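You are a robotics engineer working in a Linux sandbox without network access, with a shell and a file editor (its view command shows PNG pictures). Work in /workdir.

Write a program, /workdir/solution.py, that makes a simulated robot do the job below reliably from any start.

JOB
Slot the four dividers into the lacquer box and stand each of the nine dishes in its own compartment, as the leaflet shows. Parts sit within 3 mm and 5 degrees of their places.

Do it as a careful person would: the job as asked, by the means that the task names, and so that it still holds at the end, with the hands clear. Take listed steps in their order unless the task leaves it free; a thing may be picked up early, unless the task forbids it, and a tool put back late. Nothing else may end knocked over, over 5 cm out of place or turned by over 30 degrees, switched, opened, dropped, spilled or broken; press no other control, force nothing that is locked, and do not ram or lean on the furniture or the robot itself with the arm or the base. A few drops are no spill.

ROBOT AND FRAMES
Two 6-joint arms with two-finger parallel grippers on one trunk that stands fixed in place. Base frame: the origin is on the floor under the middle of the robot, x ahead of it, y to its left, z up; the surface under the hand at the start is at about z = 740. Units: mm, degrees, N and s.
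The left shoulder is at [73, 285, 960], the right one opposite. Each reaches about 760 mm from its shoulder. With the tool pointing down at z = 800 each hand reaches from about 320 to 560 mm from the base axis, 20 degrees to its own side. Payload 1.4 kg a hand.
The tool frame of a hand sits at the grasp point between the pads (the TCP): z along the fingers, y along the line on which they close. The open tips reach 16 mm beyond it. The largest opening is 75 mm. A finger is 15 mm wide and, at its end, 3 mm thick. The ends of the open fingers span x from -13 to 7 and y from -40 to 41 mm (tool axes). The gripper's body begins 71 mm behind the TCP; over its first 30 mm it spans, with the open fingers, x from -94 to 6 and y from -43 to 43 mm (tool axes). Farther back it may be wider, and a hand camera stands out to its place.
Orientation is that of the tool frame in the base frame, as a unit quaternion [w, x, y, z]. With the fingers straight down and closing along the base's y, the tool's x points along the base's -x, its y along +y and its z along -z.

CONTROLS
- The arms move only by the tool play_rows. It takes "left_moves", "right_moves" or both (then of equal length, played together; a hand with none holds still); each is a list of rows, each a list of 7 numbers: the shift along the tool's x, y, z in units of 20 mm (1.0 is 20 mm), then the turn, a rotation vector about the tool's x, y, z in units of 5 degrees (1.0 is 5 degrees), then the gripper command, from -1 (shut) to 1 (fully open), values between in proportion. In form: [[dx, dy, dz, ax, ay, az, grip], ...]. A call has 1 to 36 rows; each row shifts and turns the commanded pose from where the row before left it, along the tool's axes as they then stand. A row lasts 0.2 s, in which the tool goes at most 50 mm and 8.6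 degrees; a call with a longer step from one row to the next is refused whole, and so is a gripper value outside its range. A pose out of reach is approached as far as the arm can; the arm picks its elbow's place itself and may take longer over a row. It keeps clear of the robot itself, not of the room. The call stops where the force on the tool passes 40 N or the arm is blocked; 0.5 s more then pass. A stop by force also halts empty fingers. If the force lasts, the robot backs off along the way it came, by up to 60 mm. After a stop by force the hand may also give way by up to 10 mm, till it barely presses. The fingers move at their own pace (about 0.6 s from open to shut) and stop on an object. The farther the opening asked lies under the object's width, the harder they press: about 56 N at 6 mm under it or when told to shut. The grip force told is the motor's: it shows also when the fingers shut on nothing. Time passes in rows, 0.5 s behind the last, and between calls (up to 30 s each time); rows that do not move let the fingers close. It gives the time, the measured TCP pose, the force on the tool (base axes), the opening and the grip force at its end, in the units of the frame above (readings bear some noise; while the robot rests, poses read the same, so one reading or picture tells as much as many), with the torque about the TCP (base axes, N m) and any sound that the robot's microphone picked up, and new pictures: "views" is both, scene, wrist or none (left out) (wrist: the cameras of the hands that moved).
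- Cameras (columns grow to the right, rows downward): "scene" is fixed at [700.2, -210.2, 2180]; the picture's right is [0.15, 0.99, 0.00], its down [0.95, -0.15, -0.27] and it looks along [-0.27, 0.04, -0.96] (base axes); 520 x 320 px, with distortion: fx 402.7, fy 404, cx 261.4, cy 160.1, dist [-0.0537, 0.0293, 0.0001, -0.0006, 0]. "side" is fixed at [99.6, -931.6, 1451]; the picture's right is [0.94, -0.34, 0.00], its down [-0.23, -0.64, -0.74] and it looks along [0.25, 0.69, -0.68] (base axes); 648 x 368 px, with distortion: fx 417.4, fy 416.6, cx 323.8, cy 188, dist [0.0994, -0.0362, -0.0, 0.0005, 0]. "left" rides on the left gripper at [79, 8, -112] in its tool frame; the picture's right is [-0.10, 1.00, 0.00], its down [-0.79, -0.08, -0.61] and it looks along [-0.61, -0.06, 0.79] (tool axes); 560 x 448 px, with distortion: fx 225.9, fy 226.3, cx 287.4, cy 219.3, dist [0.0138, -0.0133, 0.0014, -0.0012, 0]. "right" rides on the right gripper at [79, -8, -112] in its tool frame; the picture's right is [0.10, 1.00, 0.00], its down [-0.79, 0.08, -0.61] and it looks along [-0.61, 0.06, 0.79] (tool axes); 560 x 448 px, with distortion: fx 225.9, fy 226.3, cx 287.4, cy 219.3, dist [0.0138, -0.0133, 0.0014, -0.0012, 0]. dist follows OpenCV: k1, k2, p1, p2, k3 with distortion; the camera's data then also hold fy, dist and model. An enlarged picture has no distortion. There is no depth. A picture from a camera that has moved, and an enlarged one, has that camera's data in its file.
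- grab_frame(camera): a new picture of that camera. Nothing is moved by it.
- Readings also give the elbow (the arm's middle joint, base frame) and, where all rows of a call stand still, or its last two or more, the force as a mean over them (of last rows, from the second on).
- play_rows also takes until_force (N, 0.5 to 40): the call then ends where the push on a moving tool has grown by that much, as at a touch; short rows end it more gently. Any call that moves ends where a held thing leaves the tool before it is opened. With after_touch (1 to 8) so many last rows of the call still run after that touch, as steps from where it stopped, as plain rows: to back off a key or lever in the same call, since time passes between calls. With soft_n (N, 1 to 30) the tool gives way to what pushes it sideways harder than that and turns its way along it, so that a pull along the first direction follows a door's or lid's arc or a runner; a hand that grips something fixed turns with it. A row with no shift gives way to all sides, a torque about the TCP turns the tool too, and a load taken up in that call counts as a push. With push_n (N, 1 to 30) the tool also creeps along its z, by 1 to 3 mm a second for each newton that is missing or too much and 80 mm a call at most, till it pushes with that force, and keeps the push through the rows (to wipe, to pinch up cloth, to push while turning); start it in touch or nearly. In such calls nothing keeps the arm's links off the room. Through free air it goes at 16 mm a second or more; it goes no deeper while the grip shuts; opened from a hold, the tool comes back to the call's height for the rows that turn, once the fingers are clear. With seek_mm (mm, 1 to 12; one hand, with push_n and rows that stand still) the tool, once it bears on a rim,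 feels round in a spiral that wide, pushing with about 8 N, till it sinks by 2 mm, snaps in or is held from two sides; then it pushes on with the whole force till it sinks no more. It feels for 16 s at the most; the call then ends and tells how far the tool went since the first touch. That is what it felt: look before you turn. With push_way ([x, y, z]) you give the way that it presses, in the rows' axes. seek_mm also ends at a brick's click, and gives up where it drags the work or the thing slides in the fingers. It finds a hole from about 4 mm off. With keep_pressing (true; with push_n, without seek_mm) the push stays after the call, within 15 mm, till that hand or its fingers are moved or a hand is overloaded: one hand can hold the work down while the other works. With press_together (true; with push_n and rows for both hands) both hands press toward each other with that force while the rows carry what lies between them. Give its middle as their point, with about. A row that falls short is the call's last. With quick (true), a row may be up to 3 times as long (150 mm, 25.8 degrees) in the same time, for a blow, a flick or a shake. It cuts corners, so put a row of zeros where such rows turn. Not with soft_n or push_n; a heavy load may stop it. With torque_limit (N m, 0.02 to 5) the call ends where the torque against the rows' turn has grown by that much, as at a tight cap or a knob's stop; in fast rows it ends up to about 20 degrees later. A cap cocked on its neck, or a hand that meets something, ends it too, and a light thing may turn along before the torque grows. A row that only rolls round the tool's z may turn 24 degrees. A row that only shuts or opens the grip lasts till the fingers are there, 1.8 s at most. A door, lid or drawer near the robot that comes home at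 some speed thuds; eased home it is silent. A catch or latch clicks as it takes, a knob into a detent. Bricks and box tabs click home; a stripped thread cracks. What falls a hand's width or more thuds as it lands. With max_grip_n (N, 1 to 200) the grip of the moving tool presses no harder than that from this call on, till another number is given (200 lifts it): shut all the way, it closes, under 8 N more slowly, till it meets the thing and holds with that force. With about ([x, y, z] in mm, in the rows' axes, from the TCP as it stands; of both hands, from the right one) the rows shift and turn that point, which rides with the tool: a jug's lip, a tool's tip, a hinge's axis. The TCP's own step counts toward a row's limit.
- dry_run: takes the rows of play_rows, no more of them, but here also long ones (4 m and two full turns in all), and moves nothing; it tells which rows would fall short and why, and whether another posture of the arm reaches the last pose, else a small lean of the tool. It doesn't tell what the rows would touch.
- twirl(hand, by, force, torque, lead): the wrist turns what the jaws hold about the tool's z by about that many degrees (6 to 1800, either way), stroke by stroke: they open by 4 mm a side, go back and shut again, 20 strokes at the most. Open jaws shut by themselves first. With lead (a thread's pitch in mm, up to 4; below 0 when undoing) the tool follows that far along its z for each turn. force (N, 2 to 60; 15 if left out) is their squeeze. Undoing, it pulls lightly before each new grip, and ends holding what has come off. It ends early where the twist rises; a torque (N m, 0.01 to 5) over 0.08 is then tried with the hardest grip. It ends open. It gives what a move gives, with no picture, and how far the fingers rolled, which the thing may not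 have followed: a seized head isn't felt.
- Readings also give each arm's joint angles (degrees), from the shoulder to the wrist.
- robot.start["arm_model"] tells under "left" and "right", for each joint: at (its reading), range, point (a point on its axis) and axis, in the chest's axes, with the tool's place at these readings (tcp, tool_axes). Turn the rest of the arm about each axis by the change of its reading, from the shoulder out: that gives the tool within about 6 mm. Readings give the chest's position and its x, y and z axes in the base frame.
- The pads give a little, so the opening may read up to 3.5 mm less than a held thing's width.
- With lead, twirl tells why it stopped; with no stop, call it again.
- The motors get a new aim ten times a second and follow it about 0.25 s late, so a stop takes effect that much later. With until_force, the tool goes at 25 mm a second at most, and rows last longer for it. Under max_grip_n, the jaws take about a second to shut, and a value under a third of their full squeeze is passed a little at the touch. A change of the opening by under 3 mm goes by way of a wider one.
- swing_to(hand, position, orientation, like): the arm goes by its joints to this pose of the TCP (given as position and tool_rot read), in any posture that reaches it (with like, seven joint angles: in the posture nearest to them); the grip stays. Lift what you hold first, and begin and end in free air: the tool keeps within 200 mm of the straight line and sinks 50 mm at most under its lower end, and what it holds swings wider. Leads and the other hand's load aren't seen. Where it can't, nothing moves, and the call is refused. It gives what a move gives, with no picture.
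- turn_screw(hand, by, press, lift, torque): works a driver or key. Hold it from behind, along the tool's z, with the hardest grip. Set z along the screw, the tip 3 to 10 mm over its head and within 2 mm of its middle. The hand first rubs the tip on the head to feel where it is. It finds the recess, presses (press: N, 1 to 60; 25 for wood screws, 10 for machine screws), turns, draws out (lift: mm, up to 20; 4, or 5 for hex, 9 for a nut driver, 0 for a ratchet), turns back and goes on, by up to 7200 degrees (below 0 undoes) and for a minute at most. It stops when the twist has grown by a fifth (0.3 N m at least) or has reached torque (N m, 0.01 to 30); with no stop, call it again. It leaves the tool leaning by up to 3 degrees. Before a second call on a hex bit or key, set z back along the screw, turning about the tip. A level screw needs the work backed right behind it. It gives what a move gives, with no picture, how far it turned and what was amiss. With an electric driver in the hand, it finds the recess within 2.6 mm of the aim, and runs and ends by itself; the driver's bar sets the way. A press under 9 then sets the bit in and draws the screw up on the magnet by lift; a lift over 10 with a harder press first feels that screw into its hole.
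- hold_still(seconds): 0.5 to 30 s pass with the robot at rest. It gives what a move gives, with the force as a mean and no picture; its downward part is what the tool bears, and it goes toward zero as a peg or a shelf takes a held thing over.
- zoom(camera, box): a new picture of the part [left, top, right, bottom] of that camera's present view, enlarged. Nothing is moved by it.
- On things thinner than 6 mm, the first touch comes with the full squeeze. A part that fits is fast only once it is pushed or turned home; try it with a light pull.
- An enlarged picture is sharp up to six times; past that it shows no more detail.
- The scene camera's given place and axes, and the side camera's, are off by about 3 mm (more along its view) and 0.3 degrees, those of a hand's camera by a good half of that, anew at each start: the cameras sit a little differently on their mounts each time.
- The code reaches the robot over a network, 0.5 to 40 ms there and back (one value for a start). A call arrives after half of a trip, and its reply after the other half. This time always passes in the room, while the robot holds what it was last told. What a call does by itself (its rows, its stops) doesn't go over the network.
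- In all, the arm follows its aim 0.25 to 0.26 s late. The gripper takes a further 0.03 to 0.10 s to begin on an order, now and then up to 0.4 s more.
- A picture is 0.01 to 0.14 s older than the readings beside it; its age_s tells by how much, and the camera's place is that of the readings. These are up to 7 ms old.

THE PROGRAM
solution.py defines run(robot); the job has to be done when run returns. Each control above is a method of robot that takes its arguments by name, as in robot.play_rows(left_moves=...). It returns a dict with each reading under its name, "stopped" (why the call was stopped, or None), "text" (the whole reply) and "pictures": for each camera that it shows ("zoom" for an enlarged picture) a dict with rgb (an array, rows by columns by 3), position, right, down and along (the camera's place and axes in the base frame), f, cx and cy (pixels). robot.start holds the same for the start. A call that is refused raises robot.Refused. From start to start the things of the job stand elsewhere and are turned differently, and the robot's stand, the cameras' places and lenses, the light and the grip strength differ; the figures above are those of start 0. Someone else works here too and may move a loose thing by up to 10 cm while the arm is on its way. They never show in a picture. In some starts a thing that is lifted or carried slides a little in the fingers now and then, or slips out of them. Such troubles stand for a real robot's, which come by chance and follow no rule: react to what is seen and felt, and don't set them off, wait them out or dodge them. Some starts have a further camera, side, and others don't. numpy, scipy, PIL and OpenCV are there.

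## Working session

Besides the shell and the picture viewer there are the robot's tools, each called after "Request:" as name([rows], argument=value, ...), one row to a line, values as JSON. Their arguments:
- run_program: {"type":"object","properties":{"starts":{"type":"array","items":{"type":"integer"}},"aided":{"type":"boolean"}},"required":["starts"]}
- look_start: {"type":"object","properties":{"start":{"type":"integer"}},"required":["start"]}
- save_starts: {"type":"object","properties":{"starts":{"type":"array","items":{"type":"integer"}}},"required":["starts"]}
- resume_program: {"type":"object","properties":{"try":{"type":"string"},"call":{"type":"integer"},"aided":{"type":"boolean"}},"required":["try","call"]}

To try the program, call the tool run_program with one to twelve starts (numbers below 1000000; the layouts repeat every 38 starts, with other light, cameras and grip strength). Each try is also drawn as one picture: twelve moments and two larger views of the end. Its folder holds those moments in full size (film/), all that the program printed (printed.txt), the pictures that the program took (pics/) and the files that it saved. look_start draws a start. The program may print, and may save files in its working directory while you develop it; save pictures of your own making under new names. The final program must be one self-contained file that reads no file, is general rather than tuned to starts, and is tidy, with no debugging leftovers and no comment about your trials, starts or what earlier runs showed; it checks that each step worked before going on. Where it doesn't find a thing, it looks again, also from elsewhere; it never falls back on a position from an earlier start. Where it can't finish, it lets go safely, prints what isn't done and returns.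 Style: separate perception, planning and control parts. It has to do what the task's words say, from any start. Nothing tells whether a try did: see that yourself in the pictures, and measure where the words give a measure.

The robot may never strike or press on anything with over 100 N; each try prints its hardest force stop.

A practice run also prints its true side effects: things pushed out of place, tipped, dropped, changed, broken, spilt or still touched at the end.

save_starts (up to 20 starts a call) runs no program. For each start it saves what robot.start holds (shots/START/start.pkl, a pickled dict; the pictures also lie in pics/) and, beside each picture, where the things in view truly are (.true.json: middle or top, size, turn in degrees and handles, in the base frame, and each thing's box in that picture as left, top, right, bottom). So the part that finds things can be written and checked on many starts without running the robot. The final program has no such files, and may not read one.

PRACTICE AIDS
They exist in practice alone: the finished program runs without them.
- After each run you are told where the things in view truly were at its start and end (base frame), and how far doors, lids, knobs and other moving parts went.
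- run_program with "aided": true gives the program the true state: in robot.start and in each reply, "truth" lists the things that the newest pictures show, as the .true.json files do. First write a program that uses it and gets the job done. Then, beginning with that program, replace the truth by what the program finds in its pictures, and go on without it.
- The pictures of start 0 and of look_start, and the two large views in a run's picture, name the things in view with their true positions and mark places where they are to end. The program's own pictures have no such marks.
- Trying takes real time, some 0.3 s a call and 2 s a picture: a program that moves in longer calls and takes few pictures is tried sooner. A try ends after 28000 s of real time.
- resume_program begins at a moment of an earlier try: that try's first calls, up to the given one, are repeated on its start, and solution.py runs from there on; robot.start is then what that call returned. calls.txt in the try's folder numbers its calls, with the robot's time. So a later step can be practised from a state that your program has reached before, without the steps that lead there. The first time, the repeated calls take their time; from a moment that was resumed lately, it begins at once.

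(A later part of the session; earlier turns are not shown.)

```bash
cd /workdir; sed -n 331,600p src/p6_job.py
```

```text
    def deliver_bar(self, kind, slot):
        layout = self.layout
        rest = plan_rest(self.arm.model, layout, self.load, [layout.box @ slot])
        if rest:
            place, way = rest
            self.unchecked = inv(layout.box) @ place
            if any(self.insert_bar(self.unchecked, way, gap) for gap in ENTRY_GAPS[self.load.setbacks % 4:]):
                self.release()
                self.arm.step(pose(way) @ self.arm.tool)
                return
        self.arm.model.setbacks.append(self.arm.joints)
        self.put_aside()
        raise Trouble(f"the {title(kind)} does not go into its slot")

    # ---- Dishes

    def sight_dish(self, view, name, guess, doubt):
        """A dish in line with the fingers, as the hand's camera places it. The doubt's y runs from pad to pad."""
        layout, tool = self.layout, self.arm.tool
        centre, fallen = apply(guess, DISH_MIDDLE), tilt_of(guess) > FALLEN
        in_the_way = [apply(self.arm.model.base, PLATE_HULL)]
        in_the_way += [apply(frame, DISH_HULL) for other, frame in layout.dishes.items()
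                       if other != name and distance(frame, view.pose) < distance(guess, view.pose)]
        if fallen and layout.in_box(centre):
            toward = level_pose((*centre[:2], TABLE_Z), bearing(view.pose[:3, 3] - centre))
            in_the_way.append(apply(toward, cuboid((32, -50, 0), (36, 50, BOX_TOP))))
        sunk = layout.in_box(centre) and guess[2, 3] < TABLE_Z + BOX_TOP - 5 and not fallen
        pivot = level_pose(centre, bearing(tool[:3, 1]) - 90)
        fit = fit_dish(view, guess, doubt, pivot, view.covered(in_the_way, 1), sunk)
        if not fit.holds(0.5):
            raise Trouble(f"the hand's camera does not show the {title(name)} where it was")
        return fit.pose

    def examine(self, name, view):
        """Look closely at each place where this view may show the dish, and give its pose if it is there."""
        layout, standing = self.layout, find_dishes(view, self.layout.box)
        others = [apply(layout.dishes[other], DISH_MIDDLE) for other in set(layout.dishes) - self.unsure - {name}]
        expected = [apply(dishes[name], DISH_MIDDLE) for dishes in (standing, layout.dishes) if name in dishes]
        printed = view.covered([] if layout.leaflet is None else [apply(layout.leaflet, LEAFLET_HULL)], 0)
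        patches = [point for point in find_glaze(view, name) if view.shows(view.project(point), printed)]
        points = []
        for point in expected + patches:
            if layout.on_table(point, 20) and all(np.linalg.norm(point - other) > 35 for other in others + points):
                points.append(point)
        for point in points[:4]:
            floor = TABLE_Z + BOX_FLOOR if layout.in_box(point) else TRAY_Z - 2
            for side, tool in close_views(self.models, layout, point)[:2]:
                dish = fit_stray_dish(self.look_from(side, tool), name, point, floor)
                if dish is not None and all(np.linalg.norm(apply(dish, DISH_MIDDLE) - other) > 25 for other in others):
                    return dish
        return None

    def search_dish(self, name):
        self.unsure.discard(name)
        self.layout.dishes[name] = first_found(title(name), (self.examine(name, view) for view in self.views()))

    def dish_step(self):
        """A dish that may have fallen is looked for first. One astray in the box or far off goes before the rest."""
        layout = self.layout
        if self.unsure:
            return partial(self.search_dish, min(self.unsure))

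        def rank(name):
            return self.fetched.count(name) // 8, not layout.in_box(layout.dishes[name][:3, 3]), not layout.is_far(name)

        for name in sorted((name for name in CELLS if name in layout.dishes and name not in layout.placed), key=rank):
            move = plan_dish(self.models, layout, name)
            if move is None or move.cost > 13:
                move = plan_dish(self.models, layout, name, layout.rests(name, layout.dishes[name])[:45])
            if move is None and tilt_of(layout.dishes[name]) > 45:
                move = plan_turning(self.models, layout, name)
            if layout.is_far(name) and (move is None or name in self.reached_for):
                move = plan_rake(self.models, layout, name) or move
            if move:
                return partial(self.fetch_dish if move.stroke is None else self.rake_dish, name, move)
        self.unsure = set(CELLS) - layout.placed
        raise Trouble("no dish is to be seen within reach")

    def rake_dish(self, name, move):
        """Draw a dish nearer with the last divider. Putting that back is then the next step."""
        layout, dish = self.layout, self.layout.dishes[name]
        kind, self.unchecked = layout.filled.pop()
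        layout.racked.append((kind, layout.box @ self.unchecked))
        self.fetched.append(name)
        self.take_bar(-1, move)
        arm, tools, tip = self.arm, move.stroke @ inv(self.load.pose), self.load.pose @ inv(LOW_CORNER)
        self.travel_to(raised(tools[0], 60))
        self.unsure.add(name)
        aside, seen = move.stroke[0, :3, 1], self.sight_dish(arm.look(), name, dish, (6, 6, 4, 1, 1, 1))
        tools = pose(aside * (aside @ (seen - dish)[:3, 3])) @ tools
        arm.step(tools[0], tip, (4, 3, 3, 2, 1, 1), pace=0.3)
        if arm.miss(tools[0], tip)[2] > 10:
            raise Trouble(f"the {title(kind)} does not come down beside the {title(name)}")
        postures = arm.model.joints(tools)
        arm.follow(np.concatenate([np.linspace(start, end, 6)[1:] for start, end in zip(postures, postures[1:])]))
        layout.dishes[name] = move.stopover
        self.reached_for.discard(name)
        arm.step(tools[-2], pace=0.25)
        arm.step(raised(tools[-2], 60))

    def fetch_dish(self, name, move):
        arm, layout = self.use(move.side), self.layout
        dish, hold, way = layout.dishes[name], move.pick.spin @ move.grasp.tool, pose(move.pick.way)
        focus, fallen = pose(8 * Z, move.grasp.tool[:3, :3].T), tilt_of(dish) > FALLEN
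        slack = (1.2, 2, 1.5, 1.2, 1.2, 3) if move.grasp.short else (2.5, 2, 2.5, 1.2, 2, 3)

        def sight(doubt=2, askew=0.6):
            nonlocal dish
            dish = self.sight_dish(arm.look(), name, dish, (doubt, doubt, 0.7 * doubt, askew, askew, askew))
            return arm.model.stretched(upright(dish) @ hold, min(move.grasp.short, 6))

        self.fetched.append(name)
        arm.opening = DISH_OPENING
        self.travel_to(way @ upright(dish) @ hold)
        self.unsure.add(name)
        goal = sight(2.5, 2) if fallen else sight(6)
        if np.isinf(strain(arm.model, upright(dish) @ hold)):
            layout.dishes[name] = raised(dish, (layout.dishes[name] - dish)[2, 3])
            self.unsure.discard(name)
            return
        wary = layout.is_far(name) and name not in self.reached_for
        self.reached_for.add(name)
        arm.settle(pose(0.6 * move.pick.way) @ goal, focus, (5, 2, 7, 2, 3, 3))
        arm.settle(goal, focus, slack)
        if not (fallen or layout.screened(arm.model, goal, goal[:3, 3])):
            goal = arm.align(sight, focus, slack)
        if wary and np.linalg.norm(arm.miss(goal, focus)[:3]) > 4.5:
            raise Trouble(f"the fingers do not get far enough round the {title(name)}")
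        self.take(Load(name, between_pads(inv(arm.tool) @ dish, DISH_RIM), move.grasp, move.stopover), DISH_GRIP)
        del layout.dishes[name]
        arm.step(way @ goal)
        if not self.holds(name):
            raise Trouble(f"the {title(name)} has not come up with the fingers")

    def deliver_dish(self, name):
        """Put the dish where it was meant to go, or else on the nearest free place that the hand can reach.

        If it has turned in the fingers on the way, the hand comes anew with a lean that makes up for that.
        """
        arm, layout, load, planned = self.arm, self.layout, self.load, self.load.grasp
        wanted = layout.box @ CELLS[name] if load.stopover is None else load.stopover
        place, way = self.choose_rest(filter(partial(layout.has_room, name), (wanted, *layout.rests(name, wanted))))
        self.travel_to(pose(way) @ place @ planned.tool)
        view = arm.look()
        load.pose = find_held_dish(view, arm.tool, load.pose)
        load.grasp = plan_righting(arm.model, layout, load, place)
        if load.grasp is planned:
            self.stand_dish(view, place, way)
            self.unsure.discard(name)
            if np.hypot(*(inv(layout.box @ CELLS[name]) @ layout.dishes[name])[:2, 3]) < WELL_PLACED:
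                layout.placed.add(name)

    def stand_dish(self, view, place, way):
        """Lower the dish, steering by the box if it goes in there, let go, and note where it has come to stand."""
        arm, load, held, box = self.arm, self.load, self.load.pose, self.layout.box
        target, in_box = inv(box) @ place, self.layout.in_box(place[:3, 3])
        allowance = self.allowances.get(load.name, np.zeros(3))

        def at(height):
            rotation = (box @ target @ load.grasp.tool)[:3, :3]
            askew = np.degrees(np.cross(rotation @ load.pose[:3, 2], box[:3, 2]))
            rotation = turn(askew * min(1, 4 / (np.linalg.norm(askew) + 1e-9))) @ rotation
            tilt = np.radians(min(tilt_of(rotation @ load.pose[:3, :3]), 90))
            base = apply(load.pose, Z * DISH_TOP / 2 * (1 - np.cos(tilt)))
            dip = ((base - apply(load.pose, np.concatenate([DISH_BASE, DISH_WALL]))) @ rotation[2]).max()
            return pose(apply(box @ target, allowance + Z * (height + dip)) - rotation @ base, rotation)

        def sight(height, doubt=1.5, slip=(0.2, 0.01, 1, 0.01, 0.3, 0.01), view=None):
            nonlocal box
            view = view or arm.look()
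            load.pose = inv(arm.tool) @ self.sight_dish(view, load.name, arm.tool @ held, slip)
            box = self.sight_box(view, box, doubt) if in_box else box
            return at(height)

        goal = sight(0, 4, (0.5, 0.2, 3, 0.2, 3, 0.01), view)
        arm.settle(pose(0.7 * way) @ goal, load.pose, (3, 3, 3, 1.5, 1.5, 3))
        held = load.pose
        arm.settle(at(7), load.pose, (2, 2, 3, 1.5, 1.5, 4))
        if in_box:
            arm.align(partial(sight, 2), load.pose, (1.2, 1.2, 2, 2, 2, 6), looks=4)
        else:
            arm.step(at(-4), load.pose, (1, 1, 1, 2.5, 2.5, 5), pace=0.25)
        dish = upright(arm.tool @ load.pose)
        self.release()
        self.layout.dishes[load.name] = place
        arm.step(pose(way) @ arm.tool)
        view = arm.look()
        if in_box:
            box = self.sight_box(view, box, 2)
            dish = self.sight_dish(view, load.name, box @ target, (2.5, 2.5, 0.1, 0.3, 0.3, 0.01))
            self.allowances[load.name] = np.clip(allowance - 0.3 * (inv(box @ target) @ dish)[:3, 3], -1.5, 1.5)
        else:
            dish = self.sight_dish(view, load.name, dish, (3, 3, 3, 2, 2, 0.01))
        self.layout.dishes[load.name] = self.layout.box @ inv(box) @ dish

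    # ---- The order of the work

    def next_step(self):
        """What the leaflet asks for next, or None when all is in."""
        layout = self.layout
        if not self.calibrated:
            return self.calibrate
        if len(layout.filled) < len(SLOTS):
            kind, slot = SLOTS[len(layout.filled)]
            if self.load:
                return partial(self.deliver_bar, kind, slot)
            loose = [other for other, _ in layout.racked].count(kind)
            if self.unchecked is not None and loose < self.undone().count(title(kind)):
                return partial(self.inspect_bar, kind)
            return partial(self.fetch_bar, kind, slot) if loose else partial(self.search_bar, kind)
        if self.load:
            return partial(self.deliver_dish, self.load.name) if self.load.setbacks % 4 < 3 else self.put_aside
        return self.dish_step() if self.undone() else None

    def undone(self):
        return ([title(kind) for kind, _ in SLOTS[len(self.layout.filled):]]
                + [title(name) for name in CELLS if name not in self.layout.placed])

    def work(self):
        """Go through the steps until a fresh look over the table finds nothing left, or nothing gets on any more."""
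        fewest, idle, upset, looked = np.inf, 0, False, False
        while idle < MOST_IDLE_STEPS and (self.undone() or not looked):
            idle += 1
            if len(self.undone()) < fewest:
                idle, fewest = 0, len(self.undone())
                for model in self.models.values():
                    model.setbacks.clear()
            try:
                if upset:
                    self.back_off()
                step = None if upset or self.layout.box is None else self.next_step()
                (step or self.survey)()
                upset, looked = False, step is None
            except (Trouble, self.robot.Refused) as trouble:
                print(f"Setback: {trouble}")
                upset = True

    def finish(self):
        """Put down whatever is still in the hand and draw the arm back."""
        if self.undone():
            self.back_off()
        if self.load:
            self.put_aside(anywhere=True)
        self.park()

    def persist(self, step, tries=3):
        for _ in range(tries):
            try:
                step()
                return True
            except (Trouble, self.robot.Refused) as trouble:
                print(f"Setback: {trouble}")
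        return False


def run(robot):
    job = Job(robot)
    if job.persist(job.fold_arms):
        job.work()
        job.persist(job.finish)
    undone = ", ".join(job.undone())
    print(f"Not in place: {undone}" if undone else "All dividers and dishes are in their places.")
```

```bash
cd /workdir; cat src/p4_plan.py
```

```text
# ======================================================================================================
# Planning: what goes where, how to hold it, and by which way
# ======================================================================================================

# The leaflet's steps, in the box's frame: plain dividers across, black ones over them, then the dishes row by row.
SLOTS = ([("plain", level_pose((x, 0, BOX_FLOOR), 90)) for x in (SLOT_AT, -SLOT_AT)]
         + [("black", level_pose((0, y, BOX_FLOOR), 0)) for y in (-SLOT_AT, SLOT_AT)])
ROWS = (("black bean", "egg roll", "kelp roll"), ("fish cake", "prawn", "chestnut"),
        ("lotus root", "salmon roe", "carrot"))
CELLS = {name: pose((2 * SLOT_AT * (1 - row), 2 * SLOT_AT * (1 - column), BOX_FLOOR))
         for row, names in enumerate(ROWS) for column, name in enumerate(names)}

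PARKED = {"left": np.array([55.0, -10, 115, 75, 0, 0]), "right": np.array([-100.0, -10, 115, 75, 0, 0])}
# Views of the box for calibration: ahead of its middle, aside, above the table, turned, and least lean.
CALIBRATION_VIEWS = ((-20, 0, 165, 0, 5), (0, 20, 140, 50, 5), (0, -20, 130, -50, 5), (-10, 0, 90, 0, -5),
                     (50, 0, 90, 0, 30), (-30, 50, 85, 30, 0), (-30, -50, 85, -30, 0), (-70, 0, 90, 0, 15))
# Views of a single dish: how far beyond it the fingers hang, and how the hand is turned.
CLOSE_VIEWS = ((0, 0), (20, 50), (20, -50), (60, 85), (60, -85), (100, 85), (100, -85),
               (-50, 0), (-100, 0), (-160, 0), (-220, 0))
HALF_TURN = level_pose((0, 0, 0), 180)
BAR_OPENING, BAR_RELEASE, DISH_OPENING = 26.0, 14.0, 63.0
SURE_REACH = 705.0              # beyond this, only a look from near by tells whether the fingertips get to a dish
RAKE_RUN_UP = 14.0              # a divider that is to draw a dish nearer comes down so far beside it
BAR_SLOPE = 3.0                 # a divider goes in with the end under the camera lower by this angle


def title(name):
    return f"{name} {'dish' if name in CELLS else 'divider'}"


@dataclass
class Layout:
    """Where the things are believed to be."""
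    box: np.ndarray = None
    leaflet: np.ndarray = None
    racked: list = field(default_factory=list)      # loose dividers, as (kind, pose)
    filled: list = field(default_factory=list)      # dividers that are in, as (kind, pose in the box's frame)
    dishes: dict = field(default_factory=dict)
    placed: set = field(default_factory=set)        # dishes that were seen to stand in their places
    spots: list = field(default_factory=list)       # where a dish could stand, if nothing else does
    table: np.ndarray = None

    def on_table(self, point, margin):
        return np.all((point[:2] > self.table[0] - margin) & (point[:2] < self.table[1] + margin))

    def is_far(self, name):
        return all(np.hypot(*(self.dishes[name][:3, 3] - root)[:2]) > SURE_REACH for root in ARM_ROOT.values())

    def in_box(self, points, margin=0.0):
        return np.abs(apply(inv(self.box), points)[..., :2]).max(-1) < BOX_OUTER + margin

    def has_room(self, name, place):
        return all(distance(upright(frame), place) > 58 for other, frame in self.dishes.items() if other != name)

    def rests(self, name, near, cells=True):
        """Free places where this dish can be put down for a while, the nearest first."""
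        places = [spot for spot in self.spots if not self.in_box(spot[:3, 3], DISH_RADIUS + 10)]
        places += [self.box @ cell for other, cell in CELLS.items() if other != name and cells]
        return sorted(filter(partial(self.has_room, name), places), key=partial(distance, near))

    def beside(self, bar):
        """A place on the tray between the clips of this divider and the next ones, on the side with more room."""
        return max((bar @ pose(side * 25 * Y) for side in (-1, 1)),
                   key=lambda place: min((distance(place, other) for _, other in self.racked), default=0))

    def solids(self, model, without=None):
        """What is in an arm's way."""
        wall = ((BOX_LINER, -BOX_OUTER, 0), (BOX_OUTER, BOX_OUTER, BOX_TOP))
        bar = ((-BAR_HALF, -BAR_SIDE, 0), (BAR_HALF, BAR_SIDE, BAR_TOP))
        solids = [Solid(np.eye(4), (-2000, -2000, 0), (2000, 2000, TABLE_Z - 2)), Solid(model.base, *ARM_PLATE, 9),
                  Solid(np.eye(4), (-2000, WALL_Y, 0), (2000, 2000, 2000))]
        if self.box is not None:
            solids += [Solid(self.box @ level_pose((0, 0, 0), 90 * quarter), *wall) for quarter in range(4)]
            solids += [Solid(self.box @ frame, *bar) for _, frame in self.filled]
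        for _, frame in self.racked:
            solids += [Solid(frame, *bar), Solid(frame, *BAR_CLIP), Solid(frame @ HALF_TURN, *BAR_CLIP)]
        solids += [Solid(frame, (0, 0, 0), (0, 0, DISH_TOP), DISH_RADIUS)
                   for name, frame in self.dishes.items() if name != without]
        return solids + self.sheets()

    def sheets(self):
        sheet = ((-3, -LEAFLET_HALF - 3, 0), (15, LEAFLET_HALF + 3, LEAFLET_LENGTH + 10))
        return [] if self.leaflet is None else [Solid(self.leaflet @ pose(rotation=turn(Y * LEAFLET_LEAN)), *sheet)]

    def screened(self, model, tools, points):
        """Whether the arms' plate or the leaflet hides these points, or nearly, from a hand at these poses."""
        lines = np.linspace(tools[..., :3, :3] @ HAND_CAMERA + tools[..., :3, 3], points, 12)
        screens = [Solid(model.base, *ARM_PLATE), *self.sheets()]
        return np.min([screen.distance(lines) for screen in screens], (0, 1)) < 8


@dataclass
class Solid:
    """A cuboid between two corners, widened sideways by a radius."""
    frame: np.ndarray
    low: tuple
    high: tuple
    radius: float = 0.0

    def distance(self, points):
        local = (points - self.frame[:3, 3]) @ self.frame[:3, :3]
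        x, y, up = np.moveaxis(np.maximum(self.low - local, local - self.high), -1, 0)
        out = np.hypot(np.maximum(x, 0), np.maximum(y, 0)) + np.minimum(np.maximum(x, y), 0) - self.radius
        return np.hypot(np.maximum(out, 0), np.maximum(up, 0)) + np.minimum(np.maximum(out, up), 0)


@dataclass
class Grasp:
    tool: np.ndarray        # the tool's pose in the part's frame
    cost: float
    firm: bool = True       # good for a long way and for an exact end
    short: float = 0.0      # by how much the fingers should go farther, if the arm is long enough


@dataclass
class Station:
    """How a hand stands at one end of a move."""
    spin: np.ndarray        # how the grasp is turned on the part, as a pose
    way: np.ndarray         # the shift by which it comes and leaves


@dataclass
class Move:
    side: str
    grasp: Grasp
    pick: Station
    cost: float
    stopover: np.ndarray = None     # where a dish is put down to be taken anew
    stroke: np.ndarray = None       # the poses through which a divider goes to draw a dish nearer


@dataclass
class Load:
    """The part in the hand."""
    name: str               # a dish's name or a divider's kind
    pose: np.ndarray        # in the tool's frame
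    grasp: Grasp
    stopover: np.ndarray = None
    setbacks: int = 0

    def corners(self, tool):
        return apply(tool @ self.pose, DISH_HULL if self.name in CELLS else BAR_HULL)

    def balls(self):
        balls = DISH_BALLS if self.name in CELLS else BAR_BALLS
        return np.column_stack([apply(self.pose, balls[:, :3]), balls[:, 3]])


def hand_pose(point, yaw=0.0, lean=0.0, bank=0.0, pad=(0, 0, 0)):
    """The tool's pose that brings the place pad on the fingers to point. A positive lean lowers the camera."""
    rotation = turn(Z * yaw) @ turn(X * bank) @ turn(-Y * lean) @ TOOL_DOWN
    return pose(point - rotation @ np.asarray(pad, float), rotation)


def hand_balls(side, opening):
    """The hand as balls (x, y, z, radius) in the tool's frame, a small margin included."""
    balls = [(*HAND_CAMERA + Y * (8 if side == "left" else -8), 16), (55, 0, -117, 12), (28, 0, -117, 12),
             (-44, -20, -72, 36), (-44, 20, -72, 36), (-44, 0, -120, 38), (-44, 0, -166, 42)]
    balls += [(x, y, z, 5) for x in (-94, -44, 6) for y in (-43, 0, 43) for z in (-62, -100)]
    for z in (16, 8, 0, -10, -20, -32, -45, -57):
        back, thickness = (np.interp(-z, -FINGER[:, 0], FINGER[:, k]) for k in (1, 2))
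        balls += [(x, sign * (opening / 2 + y), z, 1.5 - z / 25) for sign in (-1, 1)
                  for x, y in ((back, 0), (back, thickness), ((back + FINGER_FRONT) / 2, thickness),
                               (FINGER_FRONT, thickness), (FINGER_FRONT, 0))]
    return np.array(balls, float)


# A divider's lower edge, and the same with room for its far end to sag on the way.
EDGE_BALLS = np.array([(x, 0, 3, 5) for x in np.linspace(-BAR_HALF, BAR_HALF, 25)])
BAR_BALLS = np.array([(x, y, min(z, -4 - x / 8), radius) for x, y, z, radius in EDGE_BALLS])
DISH_BALLS = np.array([(*point, 6) for height in (6, 31) for point in circle(12) * 20 + height * Z])


def clearance(tools, balls, solids):
    """The least gap between the balls and the solids, for each tool pose."""
    centres = np.einsum("nij,bj->nbi", tools[:, :3, :3], balls[:, :3]) + tools[:, None, :3, 3]
    gaps = np.full(len(tools), 50.0)
    for solid in solids:
        near = solid.distance(tools[:, :3, 3]) < 230
        gaps[near] = np.minimum(gaps[near], (solid.distance(centres[near]) - balls[:, 3]).min(1))
    return gaps


def strain(model, tools):
    """How awkward the postures for these poses are; infinite for those that the arm cannot hold steadily."""
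    joints = model.joints(tools)
    _, _, elbow, pitch, sideways, roll = np.moveaxis(np.abs(joints), -1, 0)
    excess = np.stack([(model.least_elbow + 32 - elbow) / 14, (elbow - 135) / 15, (pitch - 78) / 6,
                       sideways / 35, (roll - 90) / 20])
    possible = (joints > JOINT_MIN + 2).all(-1) & (joints < JOINT_MAX - 2).all(-1) & (elbow > model.least_elbow)
    unlucky = sum(4 * np.exp(-(((joints - posture) / 15) ** 2).sum(-1)) for posture in model.setbacks)
    return np.where(possible, (np.maximum(excess, 0) ** 2).sum(0) + unlucky, np.inf)


def stations(model, layout, place, grasps, spins, ways, balls, without=None, spin_costs=0.0):
    """For each grasp, the cost of holding a part at this place, and the best way to stand there."""
    tools, solids = place @ spins @ np.array([grasp.tool for grasp in grasps])[:, None], layout.solids(model, without)

    def add_cost(cost, shift, weight):
        open_ = np.isfinite(cost)
        if open_.any():
            cost[open_] += weight * strain(model, pose(shift) @ tools[open_])
            open_ = np.isfinite(cost)
            gaps = clearance(pose(shift) @ tools[open_], balls, solids)
            cost[open_] += np.where(gaps < 0, np.inf, 2 * weight * np.exp(-np.abs(gaps) / 4))
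        return cost

    there = add_cost(np.zeros(tools.shape[:2]) + spin_costs, np.zeros(3), 1.0)
    costs, chosen = np.full(len(grasps), np.inf), [None] * len(grasps)
    for rank, way in enumerate(ways):
        total = np.where(np.isinf(costs)[:, None], there + 3 * rank, np.inf)
        total = add_cost(add_cost(total, way, 0.2), way / 2, 0.1)
        left = tools[np.isfinite(total)]
        total[np.isfinite(total)] += np.where(layout.screened(model, pose(way) @ left, left[:, :3, 3]), np.inf, 0)
        for index in np.flatnonzero(np.isfinite(total).any(1)):
            costs[index], chosen[index] = total[index].min(), Station(spins[total[index].argmin()], way)
    return costs, chosen


def viewpoint(model, layout, point, yaw, least_lean):
    """An easy and clear pose for looking down from about this point, or None."""
    tools = np.array([hand_pose(point, yaw, lean) for lean in sorted(range(least_lean, 50, 5), key=abs)])
    gaps = clearance(tools, hand_balls(model.side, FULL_OPENING), layout.solids(model))
    easy = (strain(model, tools) < 2) & (gaps > 18)
    return tools[easy.argmax()] if easy.any() else None


def calibration_views(model, layout):
    """Poses for looking at the box, each chosen with the model as it has been learnt by then."""
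    frame = level_pose(layout.box[:3, 3], bearing(layout.box[:3, 3] - ARM_ROOT[model.side]))
    tools = (viewpoint(model, layout, apply(frame, (ahead, aside, height)), yaw_of(frame) + yaw, least_lean)
             for ahead, aside, height, yaw, least_lean in CALIBRATION_VIEWS)
    return (tool for tool in tools if tool is not None)


def lookouts(model, layout):
    """Poses from which the hand's camera covers the table as far as the arm reaches."""
    root, outward = ARM_ROOT[model.side], np.sign(ARM_ROOT[model.side][1])
    tools = [viewpoint(model, layout, apply(level_pose(root, outward * yaw), (reach, 0, -30)), outward * yaw, 0)
             for yaw, reach in ((25, 320), (-15, 300), (-55, 360), (-50, 480), (-15, 470), (20, 470))]
    return [tool for tool in tools if tool is not None]


def close_views(models, layout, point):
    """Hands and poses from which a camera sees this point from near by, with nothing in the way."""
    views = []
    for side in sorted(models, key=lambda side: abs(np.linalg.norm(point - ARM_ROOT[side]) - 430)):
        frame = level_pose(point, bearing(point - ARM_ROOT[side]))
        for ahead, yaw in CLOSE_VIEWS:
            tool = viewpoint(models[side], layout, apply(frame, (ahead, 0, 85)), yaw_of(frame) + yaw, -10)
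            if tool is not None and not layout.screened(models[side], pose(-20 * X) @ tool, point - 20 * X):
                views.append((side, tool))
    return views


def side_views(model, layout, bar):
    """Poses from which the camera sees this divider whole and from the side, where its height shows."""
    inward = np.copysign(1, (inv(bar) @ layout.box)[1, 3])
    tools = [viewpoint(model, layout, apply(bar, (along, inward * aside, height)), yaw_of(bar) - inward * yaw, -10)
             for along, aside, height, yaw in ((-10, 80, 90, 20), (-10, -70, 90, -20), (-30, 85, 80, 0),
                                               (-30, -75, 80, 0), (-50, 50, 80, 0))]
    return [tool for tool in tools if tool is not None]


def showing_pose(grasp):
    """The tool's pose for a divider over its slot, so far inward that its end is seen against the box's floor."""
    camera_beyond_end = -BAR_HALF - apply(grasp.tool, HAND_CAMERA)[0]
    return pose(X * np.clip(16 - 0.45 * camera_beyond_end, 0, 22)) @ grasp.tool


def entry_pose(depth, gap, aside, slope, swing):
    """A divider on its way in, in its slot's frame: its low corner is depth under the rim and gap from the wall."""
    return pose((gap - BOX_INNER, aside, BOX_TOP - BOX_FLOOR - depth), turn((0, -slope, swing))) @ pose(X * BAR_HALF)


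def between_pads(part, height):
    """A part's pose in the tool's frame once the pads have closed on it at this height and set it straight."""
    up = unit(part[:3, 2] * [1, 0, 1])
    return pose(apply(part, Z * height) * [1, 0, 1] - up * height, np.column_stack([np.cross(Y, up), Y, up]))


# How a divider stands in its slot's frame when one end or both have stayed on the rim.
HIGH_STANDS = [pose(Z * height, turn(Y * slope)) for height, slope in ((12, 5.6), (12, -5.6), (23, 0))]

# A divider is held near one end, so that the camera looks straight down on that end and its slot.
BAR_GRASPS = [Grasp(hand_pose((-offset, 0, height), lean=lean, pad=8 * Z),
                    ((lean + 5) / 22) ** 2 + ((offset - 55) / 25) ** 2 + (height - 17) / 4)
              for lean in range(-15, 46, 5) for offset in (55, 62, 69, 78, 90, 106) for height in (17, 22)]

# For drawing a far dish nearer, it is held so that it lengthens the arm.
RAKE_GRASPS = [Grasp(hand_pose((-offset, 0, 17), lean=lean, pad=8 * Z), (lean / 18) ** 2)
               for lean in range(35, 56, 5) for offset in (62, 69, 78)]

# A dish is held across its middle. Fingertips alone draw a far one nearer, and a banked hand reaches under the plate.
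DISH_GRASPS = ([Grasp(hand_pose(height * Z, lean=lean, pad=8 * Z), (lean / 28) ** 2 + (height - 26) / 4)
                for lean in range(-25, 51, 5) for height in (26, 31)]
               + [Grasp(hand_pose((5 - short, 0, height), lean=lean, pad=(3, 0, 16)),
                        cost + (short / 4.5) ** 3, False, short)
                  for lean, height, cost in ((50, 26, 7), (56, 26, 8), (59, 28, 9), (62, 30, 10), (64, 33, 12))
                  for short in range(0, 10, 3)]
               + [Grasp(hand_pose(height * Z, lean=lean, bank=bank, pad=8 * Z), (bank / 8) ** 2 + height / 8, False)
                  for lean in (-40, -30, -20) for bank in (-20, 0, 20) for height in (28, 35)])
BAR_WAYS = (58 * Z, 58 * Z - 12 * X)
DISH_WAYS = (50 * Z, 50 * Z - 12 * X, 36 * Z + 36 * X)


def bar_stations(model, layout, place, grasps, opening):
    spins = np.array([np.eye(4), HALF_TURN])
    return stations(model, layout, place, grasps, spins, BAR_WAYS, hand_balls(model.side, opening))


def plan_bar(models, layout, index, slot):
    """The best way to take one of the standing dividers for this slot, or None."""
    moves, bar = [], layout.racked[index][1]
    afterwards = replace(layout, racked=layout.racked[:index] + layout.racked[index + 1:])
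    for side, model in models.items():
        pick_costs, picks = bar_stations(model, layout, bar, BAR_GRASPS, BAR_OPENING)
        costs = 0.5 * pick_costs + bar_stations(model, afterwards, layout.box @ slot, BAR_GRASPS, BAR_RELEASE)[0]
        moves += [Move(side, grasp, pick, grasp.cost + cost)
                  for grasp, pick, cost in zip(BAR_GRASPS, picks, costs) if np.isfinite(cost)]
    return min(moves, key=lambda move: move.cost, default=None)


def dish_stations(model, layout, name, dish, grasps, rolls=(0,)):
    """The pads may take a dish from any side. A fallen one may stay somewhat askew, as it then tips onto its foot."""
    fallen, balls = tilt_of(dish) > FALLEN, hand_balls(model.side, DISH_OPENING)
    skews = range(-26, 27, 13) if fallen else (0,)
    yaws, rolls, skews = np.array(list(itertools.product(range(-180, 180, 10), rolls, skews))).T
    turns = (dish[:3, :3] if fallen else np.eye(3)) @ turn(np.outer(yaws, Z)) @ turn(np.outer(rolls + skews, Y))
    costs = (skews / 13) ** 2
    if fallen:
        balls = np.concatenate([balls, hand_balls(model.side, 2 * DISH_RADIUS + 2)])
        camera_heights = np.array([grasp.tool[:3, :3] @ HAND_CAMERA for grasp in grasps]) @ turns[:, 2].T
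        costs = costs + (np.maximum(60 - camera_heights, 0) / 20) ** 2
    spins = pose(DISH_MIDDLE, turns) @ pose(-DISH_MIDDLE)
    return stations(model, layout, upright(dish), grasps, spins, DISH_WAYS, balls, name, costs)


def plan_rest(model, layout, load, places):
    """The first of these places where the hand can put its load down, turned to suit the hand, and the way there."""
    for place in places:
        if load.name in CELLS:
            place = upright(place)
            (put,) = dish_stations(model, layout, load.name, place, [load.grasp])[1]
        else:
            (put,) = bar_stations(model, layout, place, [load.grasp], BAR_RELEASE)[1]
        if put:
            return place @ put.spin, put.way
    return None


def plan_righting(model, layout, load, place):
    """The grasp by which a held dish is best brought here. It changes only if the dish would not tip onto its foot."""
    if tilt_of(load.grasp.tool @ load.pose) < 30:
        return load.grasp
    grasps = [load.grasp] + [grasp for grasp in DISH_GRASPS if grasp.firm]
    tilts = np.array([tilt_of(grasp.tool @ load.pose) + 4 * (grasp is not load.grasp) for grasp in grasps])
    return grasps[np.argmin(tilts + dish_stations(model, layout, load.name, place, grasps)[0])]


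def plan_dish(models, layout, name, rests=()):
    """The first of the cheapest moves that bring a dish to its compartment, by way of these resting places, or None."""
    places = [layout.dishes[name], layout.box @ CELLS[name], *rests]
    if not layout.has_room(name, places[1]):
        return None
    holding = np.array([grasp.cost for grasp in DISH_GRASPS])
    loose = np.array([not grasp.firm for grasp in DISH_GRASPS])
    points = np.array([place[:3, 3] for place in places])
    lengths = np.linalg.norm(points[:, None] - points, axis=-1)[..., None]
    effort = 5 + holding + lengths * np.where(loose, 0.04, 0.002) + 15 * (layout.in_box(points)[:, None] & loose)
    effort[:, 1] += holding
    if layout.is_far(name):
        effort[0, 1] = np.inf
    sides, steps, picks = list(models), [], []
    for side in sides:
        costs, chosen = zip(*(dish_stations(models[side], layout, name, place, DISH_GRASPS) for place in places))
        steps.append(0.6 * np.array(costs)[:, None] + costs + effort)
        picks.append(chosen[0])
    steps = np.stack(steps, 2)
    totals, onward = dijkstra(steps.min((2, 3)).T, indices=1, return_predecessors=True)
    if onward[0] < 0:
        return None
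    hand, index = np.unravel_index(steps[0, onward[0]].argmin(), steps.shape[2:])
    stopover = places[onward[0]] if onward[0] > 1 else None
    return Move(sides[hand], DISH_GRASPS[index], picks[hand][index], totals[0], stopover)


def plan_turning(models, layout, name):
    """For a dish that cannot be righted as it lies: a move that lays it on its side within easy reach, or None."""
    moves = []
    for side, model in models.items():
        pick_costs, picks = dish_stations(model, layout, name, layout.dishes[name], DISH_GRASPS, rolls=(-90, 90))
        for rest in layout.rests(name, pose(ARM_ROOT[side] + 340 * X))[:4]:
            costs = pick_costs + dish_stations(model, layout, name, rest, DISH_GRASPS)[0]
            moves += [Move(side, grasp, pick, grasp.cost + cost, rest)
                      for grasp, pick, cost in zip(DISH_GRASPS, picks, costs) if np.isfinite(cost)]
    return min(moves, key=lambda move: move.cost, default=None)


def strokes(model, layout, name):
    """The clear ways for a slanting divider to push a dish along a spiral toward the arm, and where it then stands."""
    root, solids = ARM_ROOT[model.side], layout.solids(model, name)
    outward = layout.dishes[name][:3, 3] - root
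    reach = np.hypot(*outward[:2])
    for side, slant, gain, slope in itertools.product((-1, 1), range(10, 36, 5), (20, 30, 40), (3, 8, 13)):
        gains = np.linspace(-RAKE_RUN_UP * np.sin(np.radians(slant)), gain, 8)
        bearings = bearing(outward) + side * np.degrees(gains / reach) / np.tan(np.radians(slant))
        rays = pose(root + Z * outward, turn(np.outer(bearings, Z)))
        dishes = rays @ pose(np.outer(reach - gains, X), turn(Z * side * slant))
        bars = dishes @ pose((25, -side * (DISH_RADIUS + BAR_SIDE), 12), turn(Y * slope)) @ pose(-X * BAR_HALF)
        if (layout.on_table(dishes[-1, :3, 3], -60) and clearance(raised(dishes[1:], 5), DISH_BALLS, solids).min() > 3
                and clearance(bars, EDGE_BALLS, solids).min() > 3):
            yield bars, dishes[-1]


def plan_rake(models, layout, name):
    """The best way to take the last divider out of the box and draw a far dish nearer with it, or None."""
    moves, bar = [], layout.box @ layout.filled[-1][1]
    holding = np.array([grasp.cost for grasp in DISH_GRASPS])
    for side, model in models.items():
        pick_costs, picks = bar_stations(model, layout, bar, RAKE_GRASPS, BAR_OPENING)
        balls, solids = hand_balls(side, 2 * BAR_SIDE), layout.solids(model)
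        for stroke, place in strokes(model, layout, name):
            costs = pick_costs + [grasp.cost + strain(model, stroke @ grasp.tool).max() for grasp in RAKE_GRASPS]
            clear = [index for index in np.argsort(costs) if np.isfinite(costs[index])
                     and clearance(stroke @ RAKE_GRASPS[index].tool, balls, solids).min() > 3]
            for index in clear[:1]:
                afterwards = (dish_stations(model, layout, name, place, DISH_GRASPS)[0] + holding).min()
                moves.append(Move(side, RAKE_GRASPS[index], picks[index], costs[index] + afterwards, place, stroke))
    return min((move for move in moves if np.isfinite(move.cost)), key=lambda move: move.cost, default=None)


def glide(model, start, end, arch=0.0, held=None, pace=1.0):
    """Postures from one to another, one a row. The tool's height changes evenly, and a held part keeps its tilt."""
    first, last = model.tool(start), model.tool(end)
    rows = max(np.abs(end - start).max() / 4, np.linalg.norm((last - first)[:3, 3]) / 25, arch / 8) / pace
    shares = np.sin(np.linspace(0, np.pi / 2, int(rows + np.sqrt(rows)) + 3)[1:]) ** 2
    path = start + np.outer(shares, end - start)
    if rows * pace < 3:
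        return path
    for joints, share in zip(path[:-1], shares):
        tool, righting = model.tool(joints), np.zeros(3)
        rise = first[2, 3] + share * (last - first)[2, 3] + arch * np.sin(np.pi * share) ** 0.6 - tool[2, 3]
        if held is not None:
            up = unit(((first + share * (last - first)) @ held)[:3, 2])
            righting = np.degrees(np.cross((tool @ held)[:3, 2], up))
        free = [1, 3, 4, 5]
        joints[free] += np.linalg.solve(joint_jacobian(model.tool, joints)[2:, free], [rise, *righting])
    return np.clip(path, JOINT_MIN + 1, JOINT_MAX - 1)


def route(model, start, end, balls, solids, held=None):
    """The plainest path between two postures that keeps clear, or None."""
    def gaps(path):
        return clearance(np.array([model.tool(joints) for joints in path]), balls, solids)

    needed = min(3.0, gaps([start, end]).min() - 1)
    for arch in (0, 15, 35, 70):
        path = glide(model, start, end, arch, held)
        if gaps(path).min() >= needed:
            return path
    for share, (shoulder, elbow) in itertools.product((0.5, 0.0, 1.0), ((15, 100), (10, 85), (25, 75))):
        via = start + share * (end - start)
        via[1:4] = shoulder, elbow, min(via[1:4].sum() - shoulder - elbow, 86)
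        path = np.concatenate([glide(model, start, via, 0, held), glide(model, via, end, 0, held)])
        if gaps(path).min() >= needed:
            return path
    return None
```

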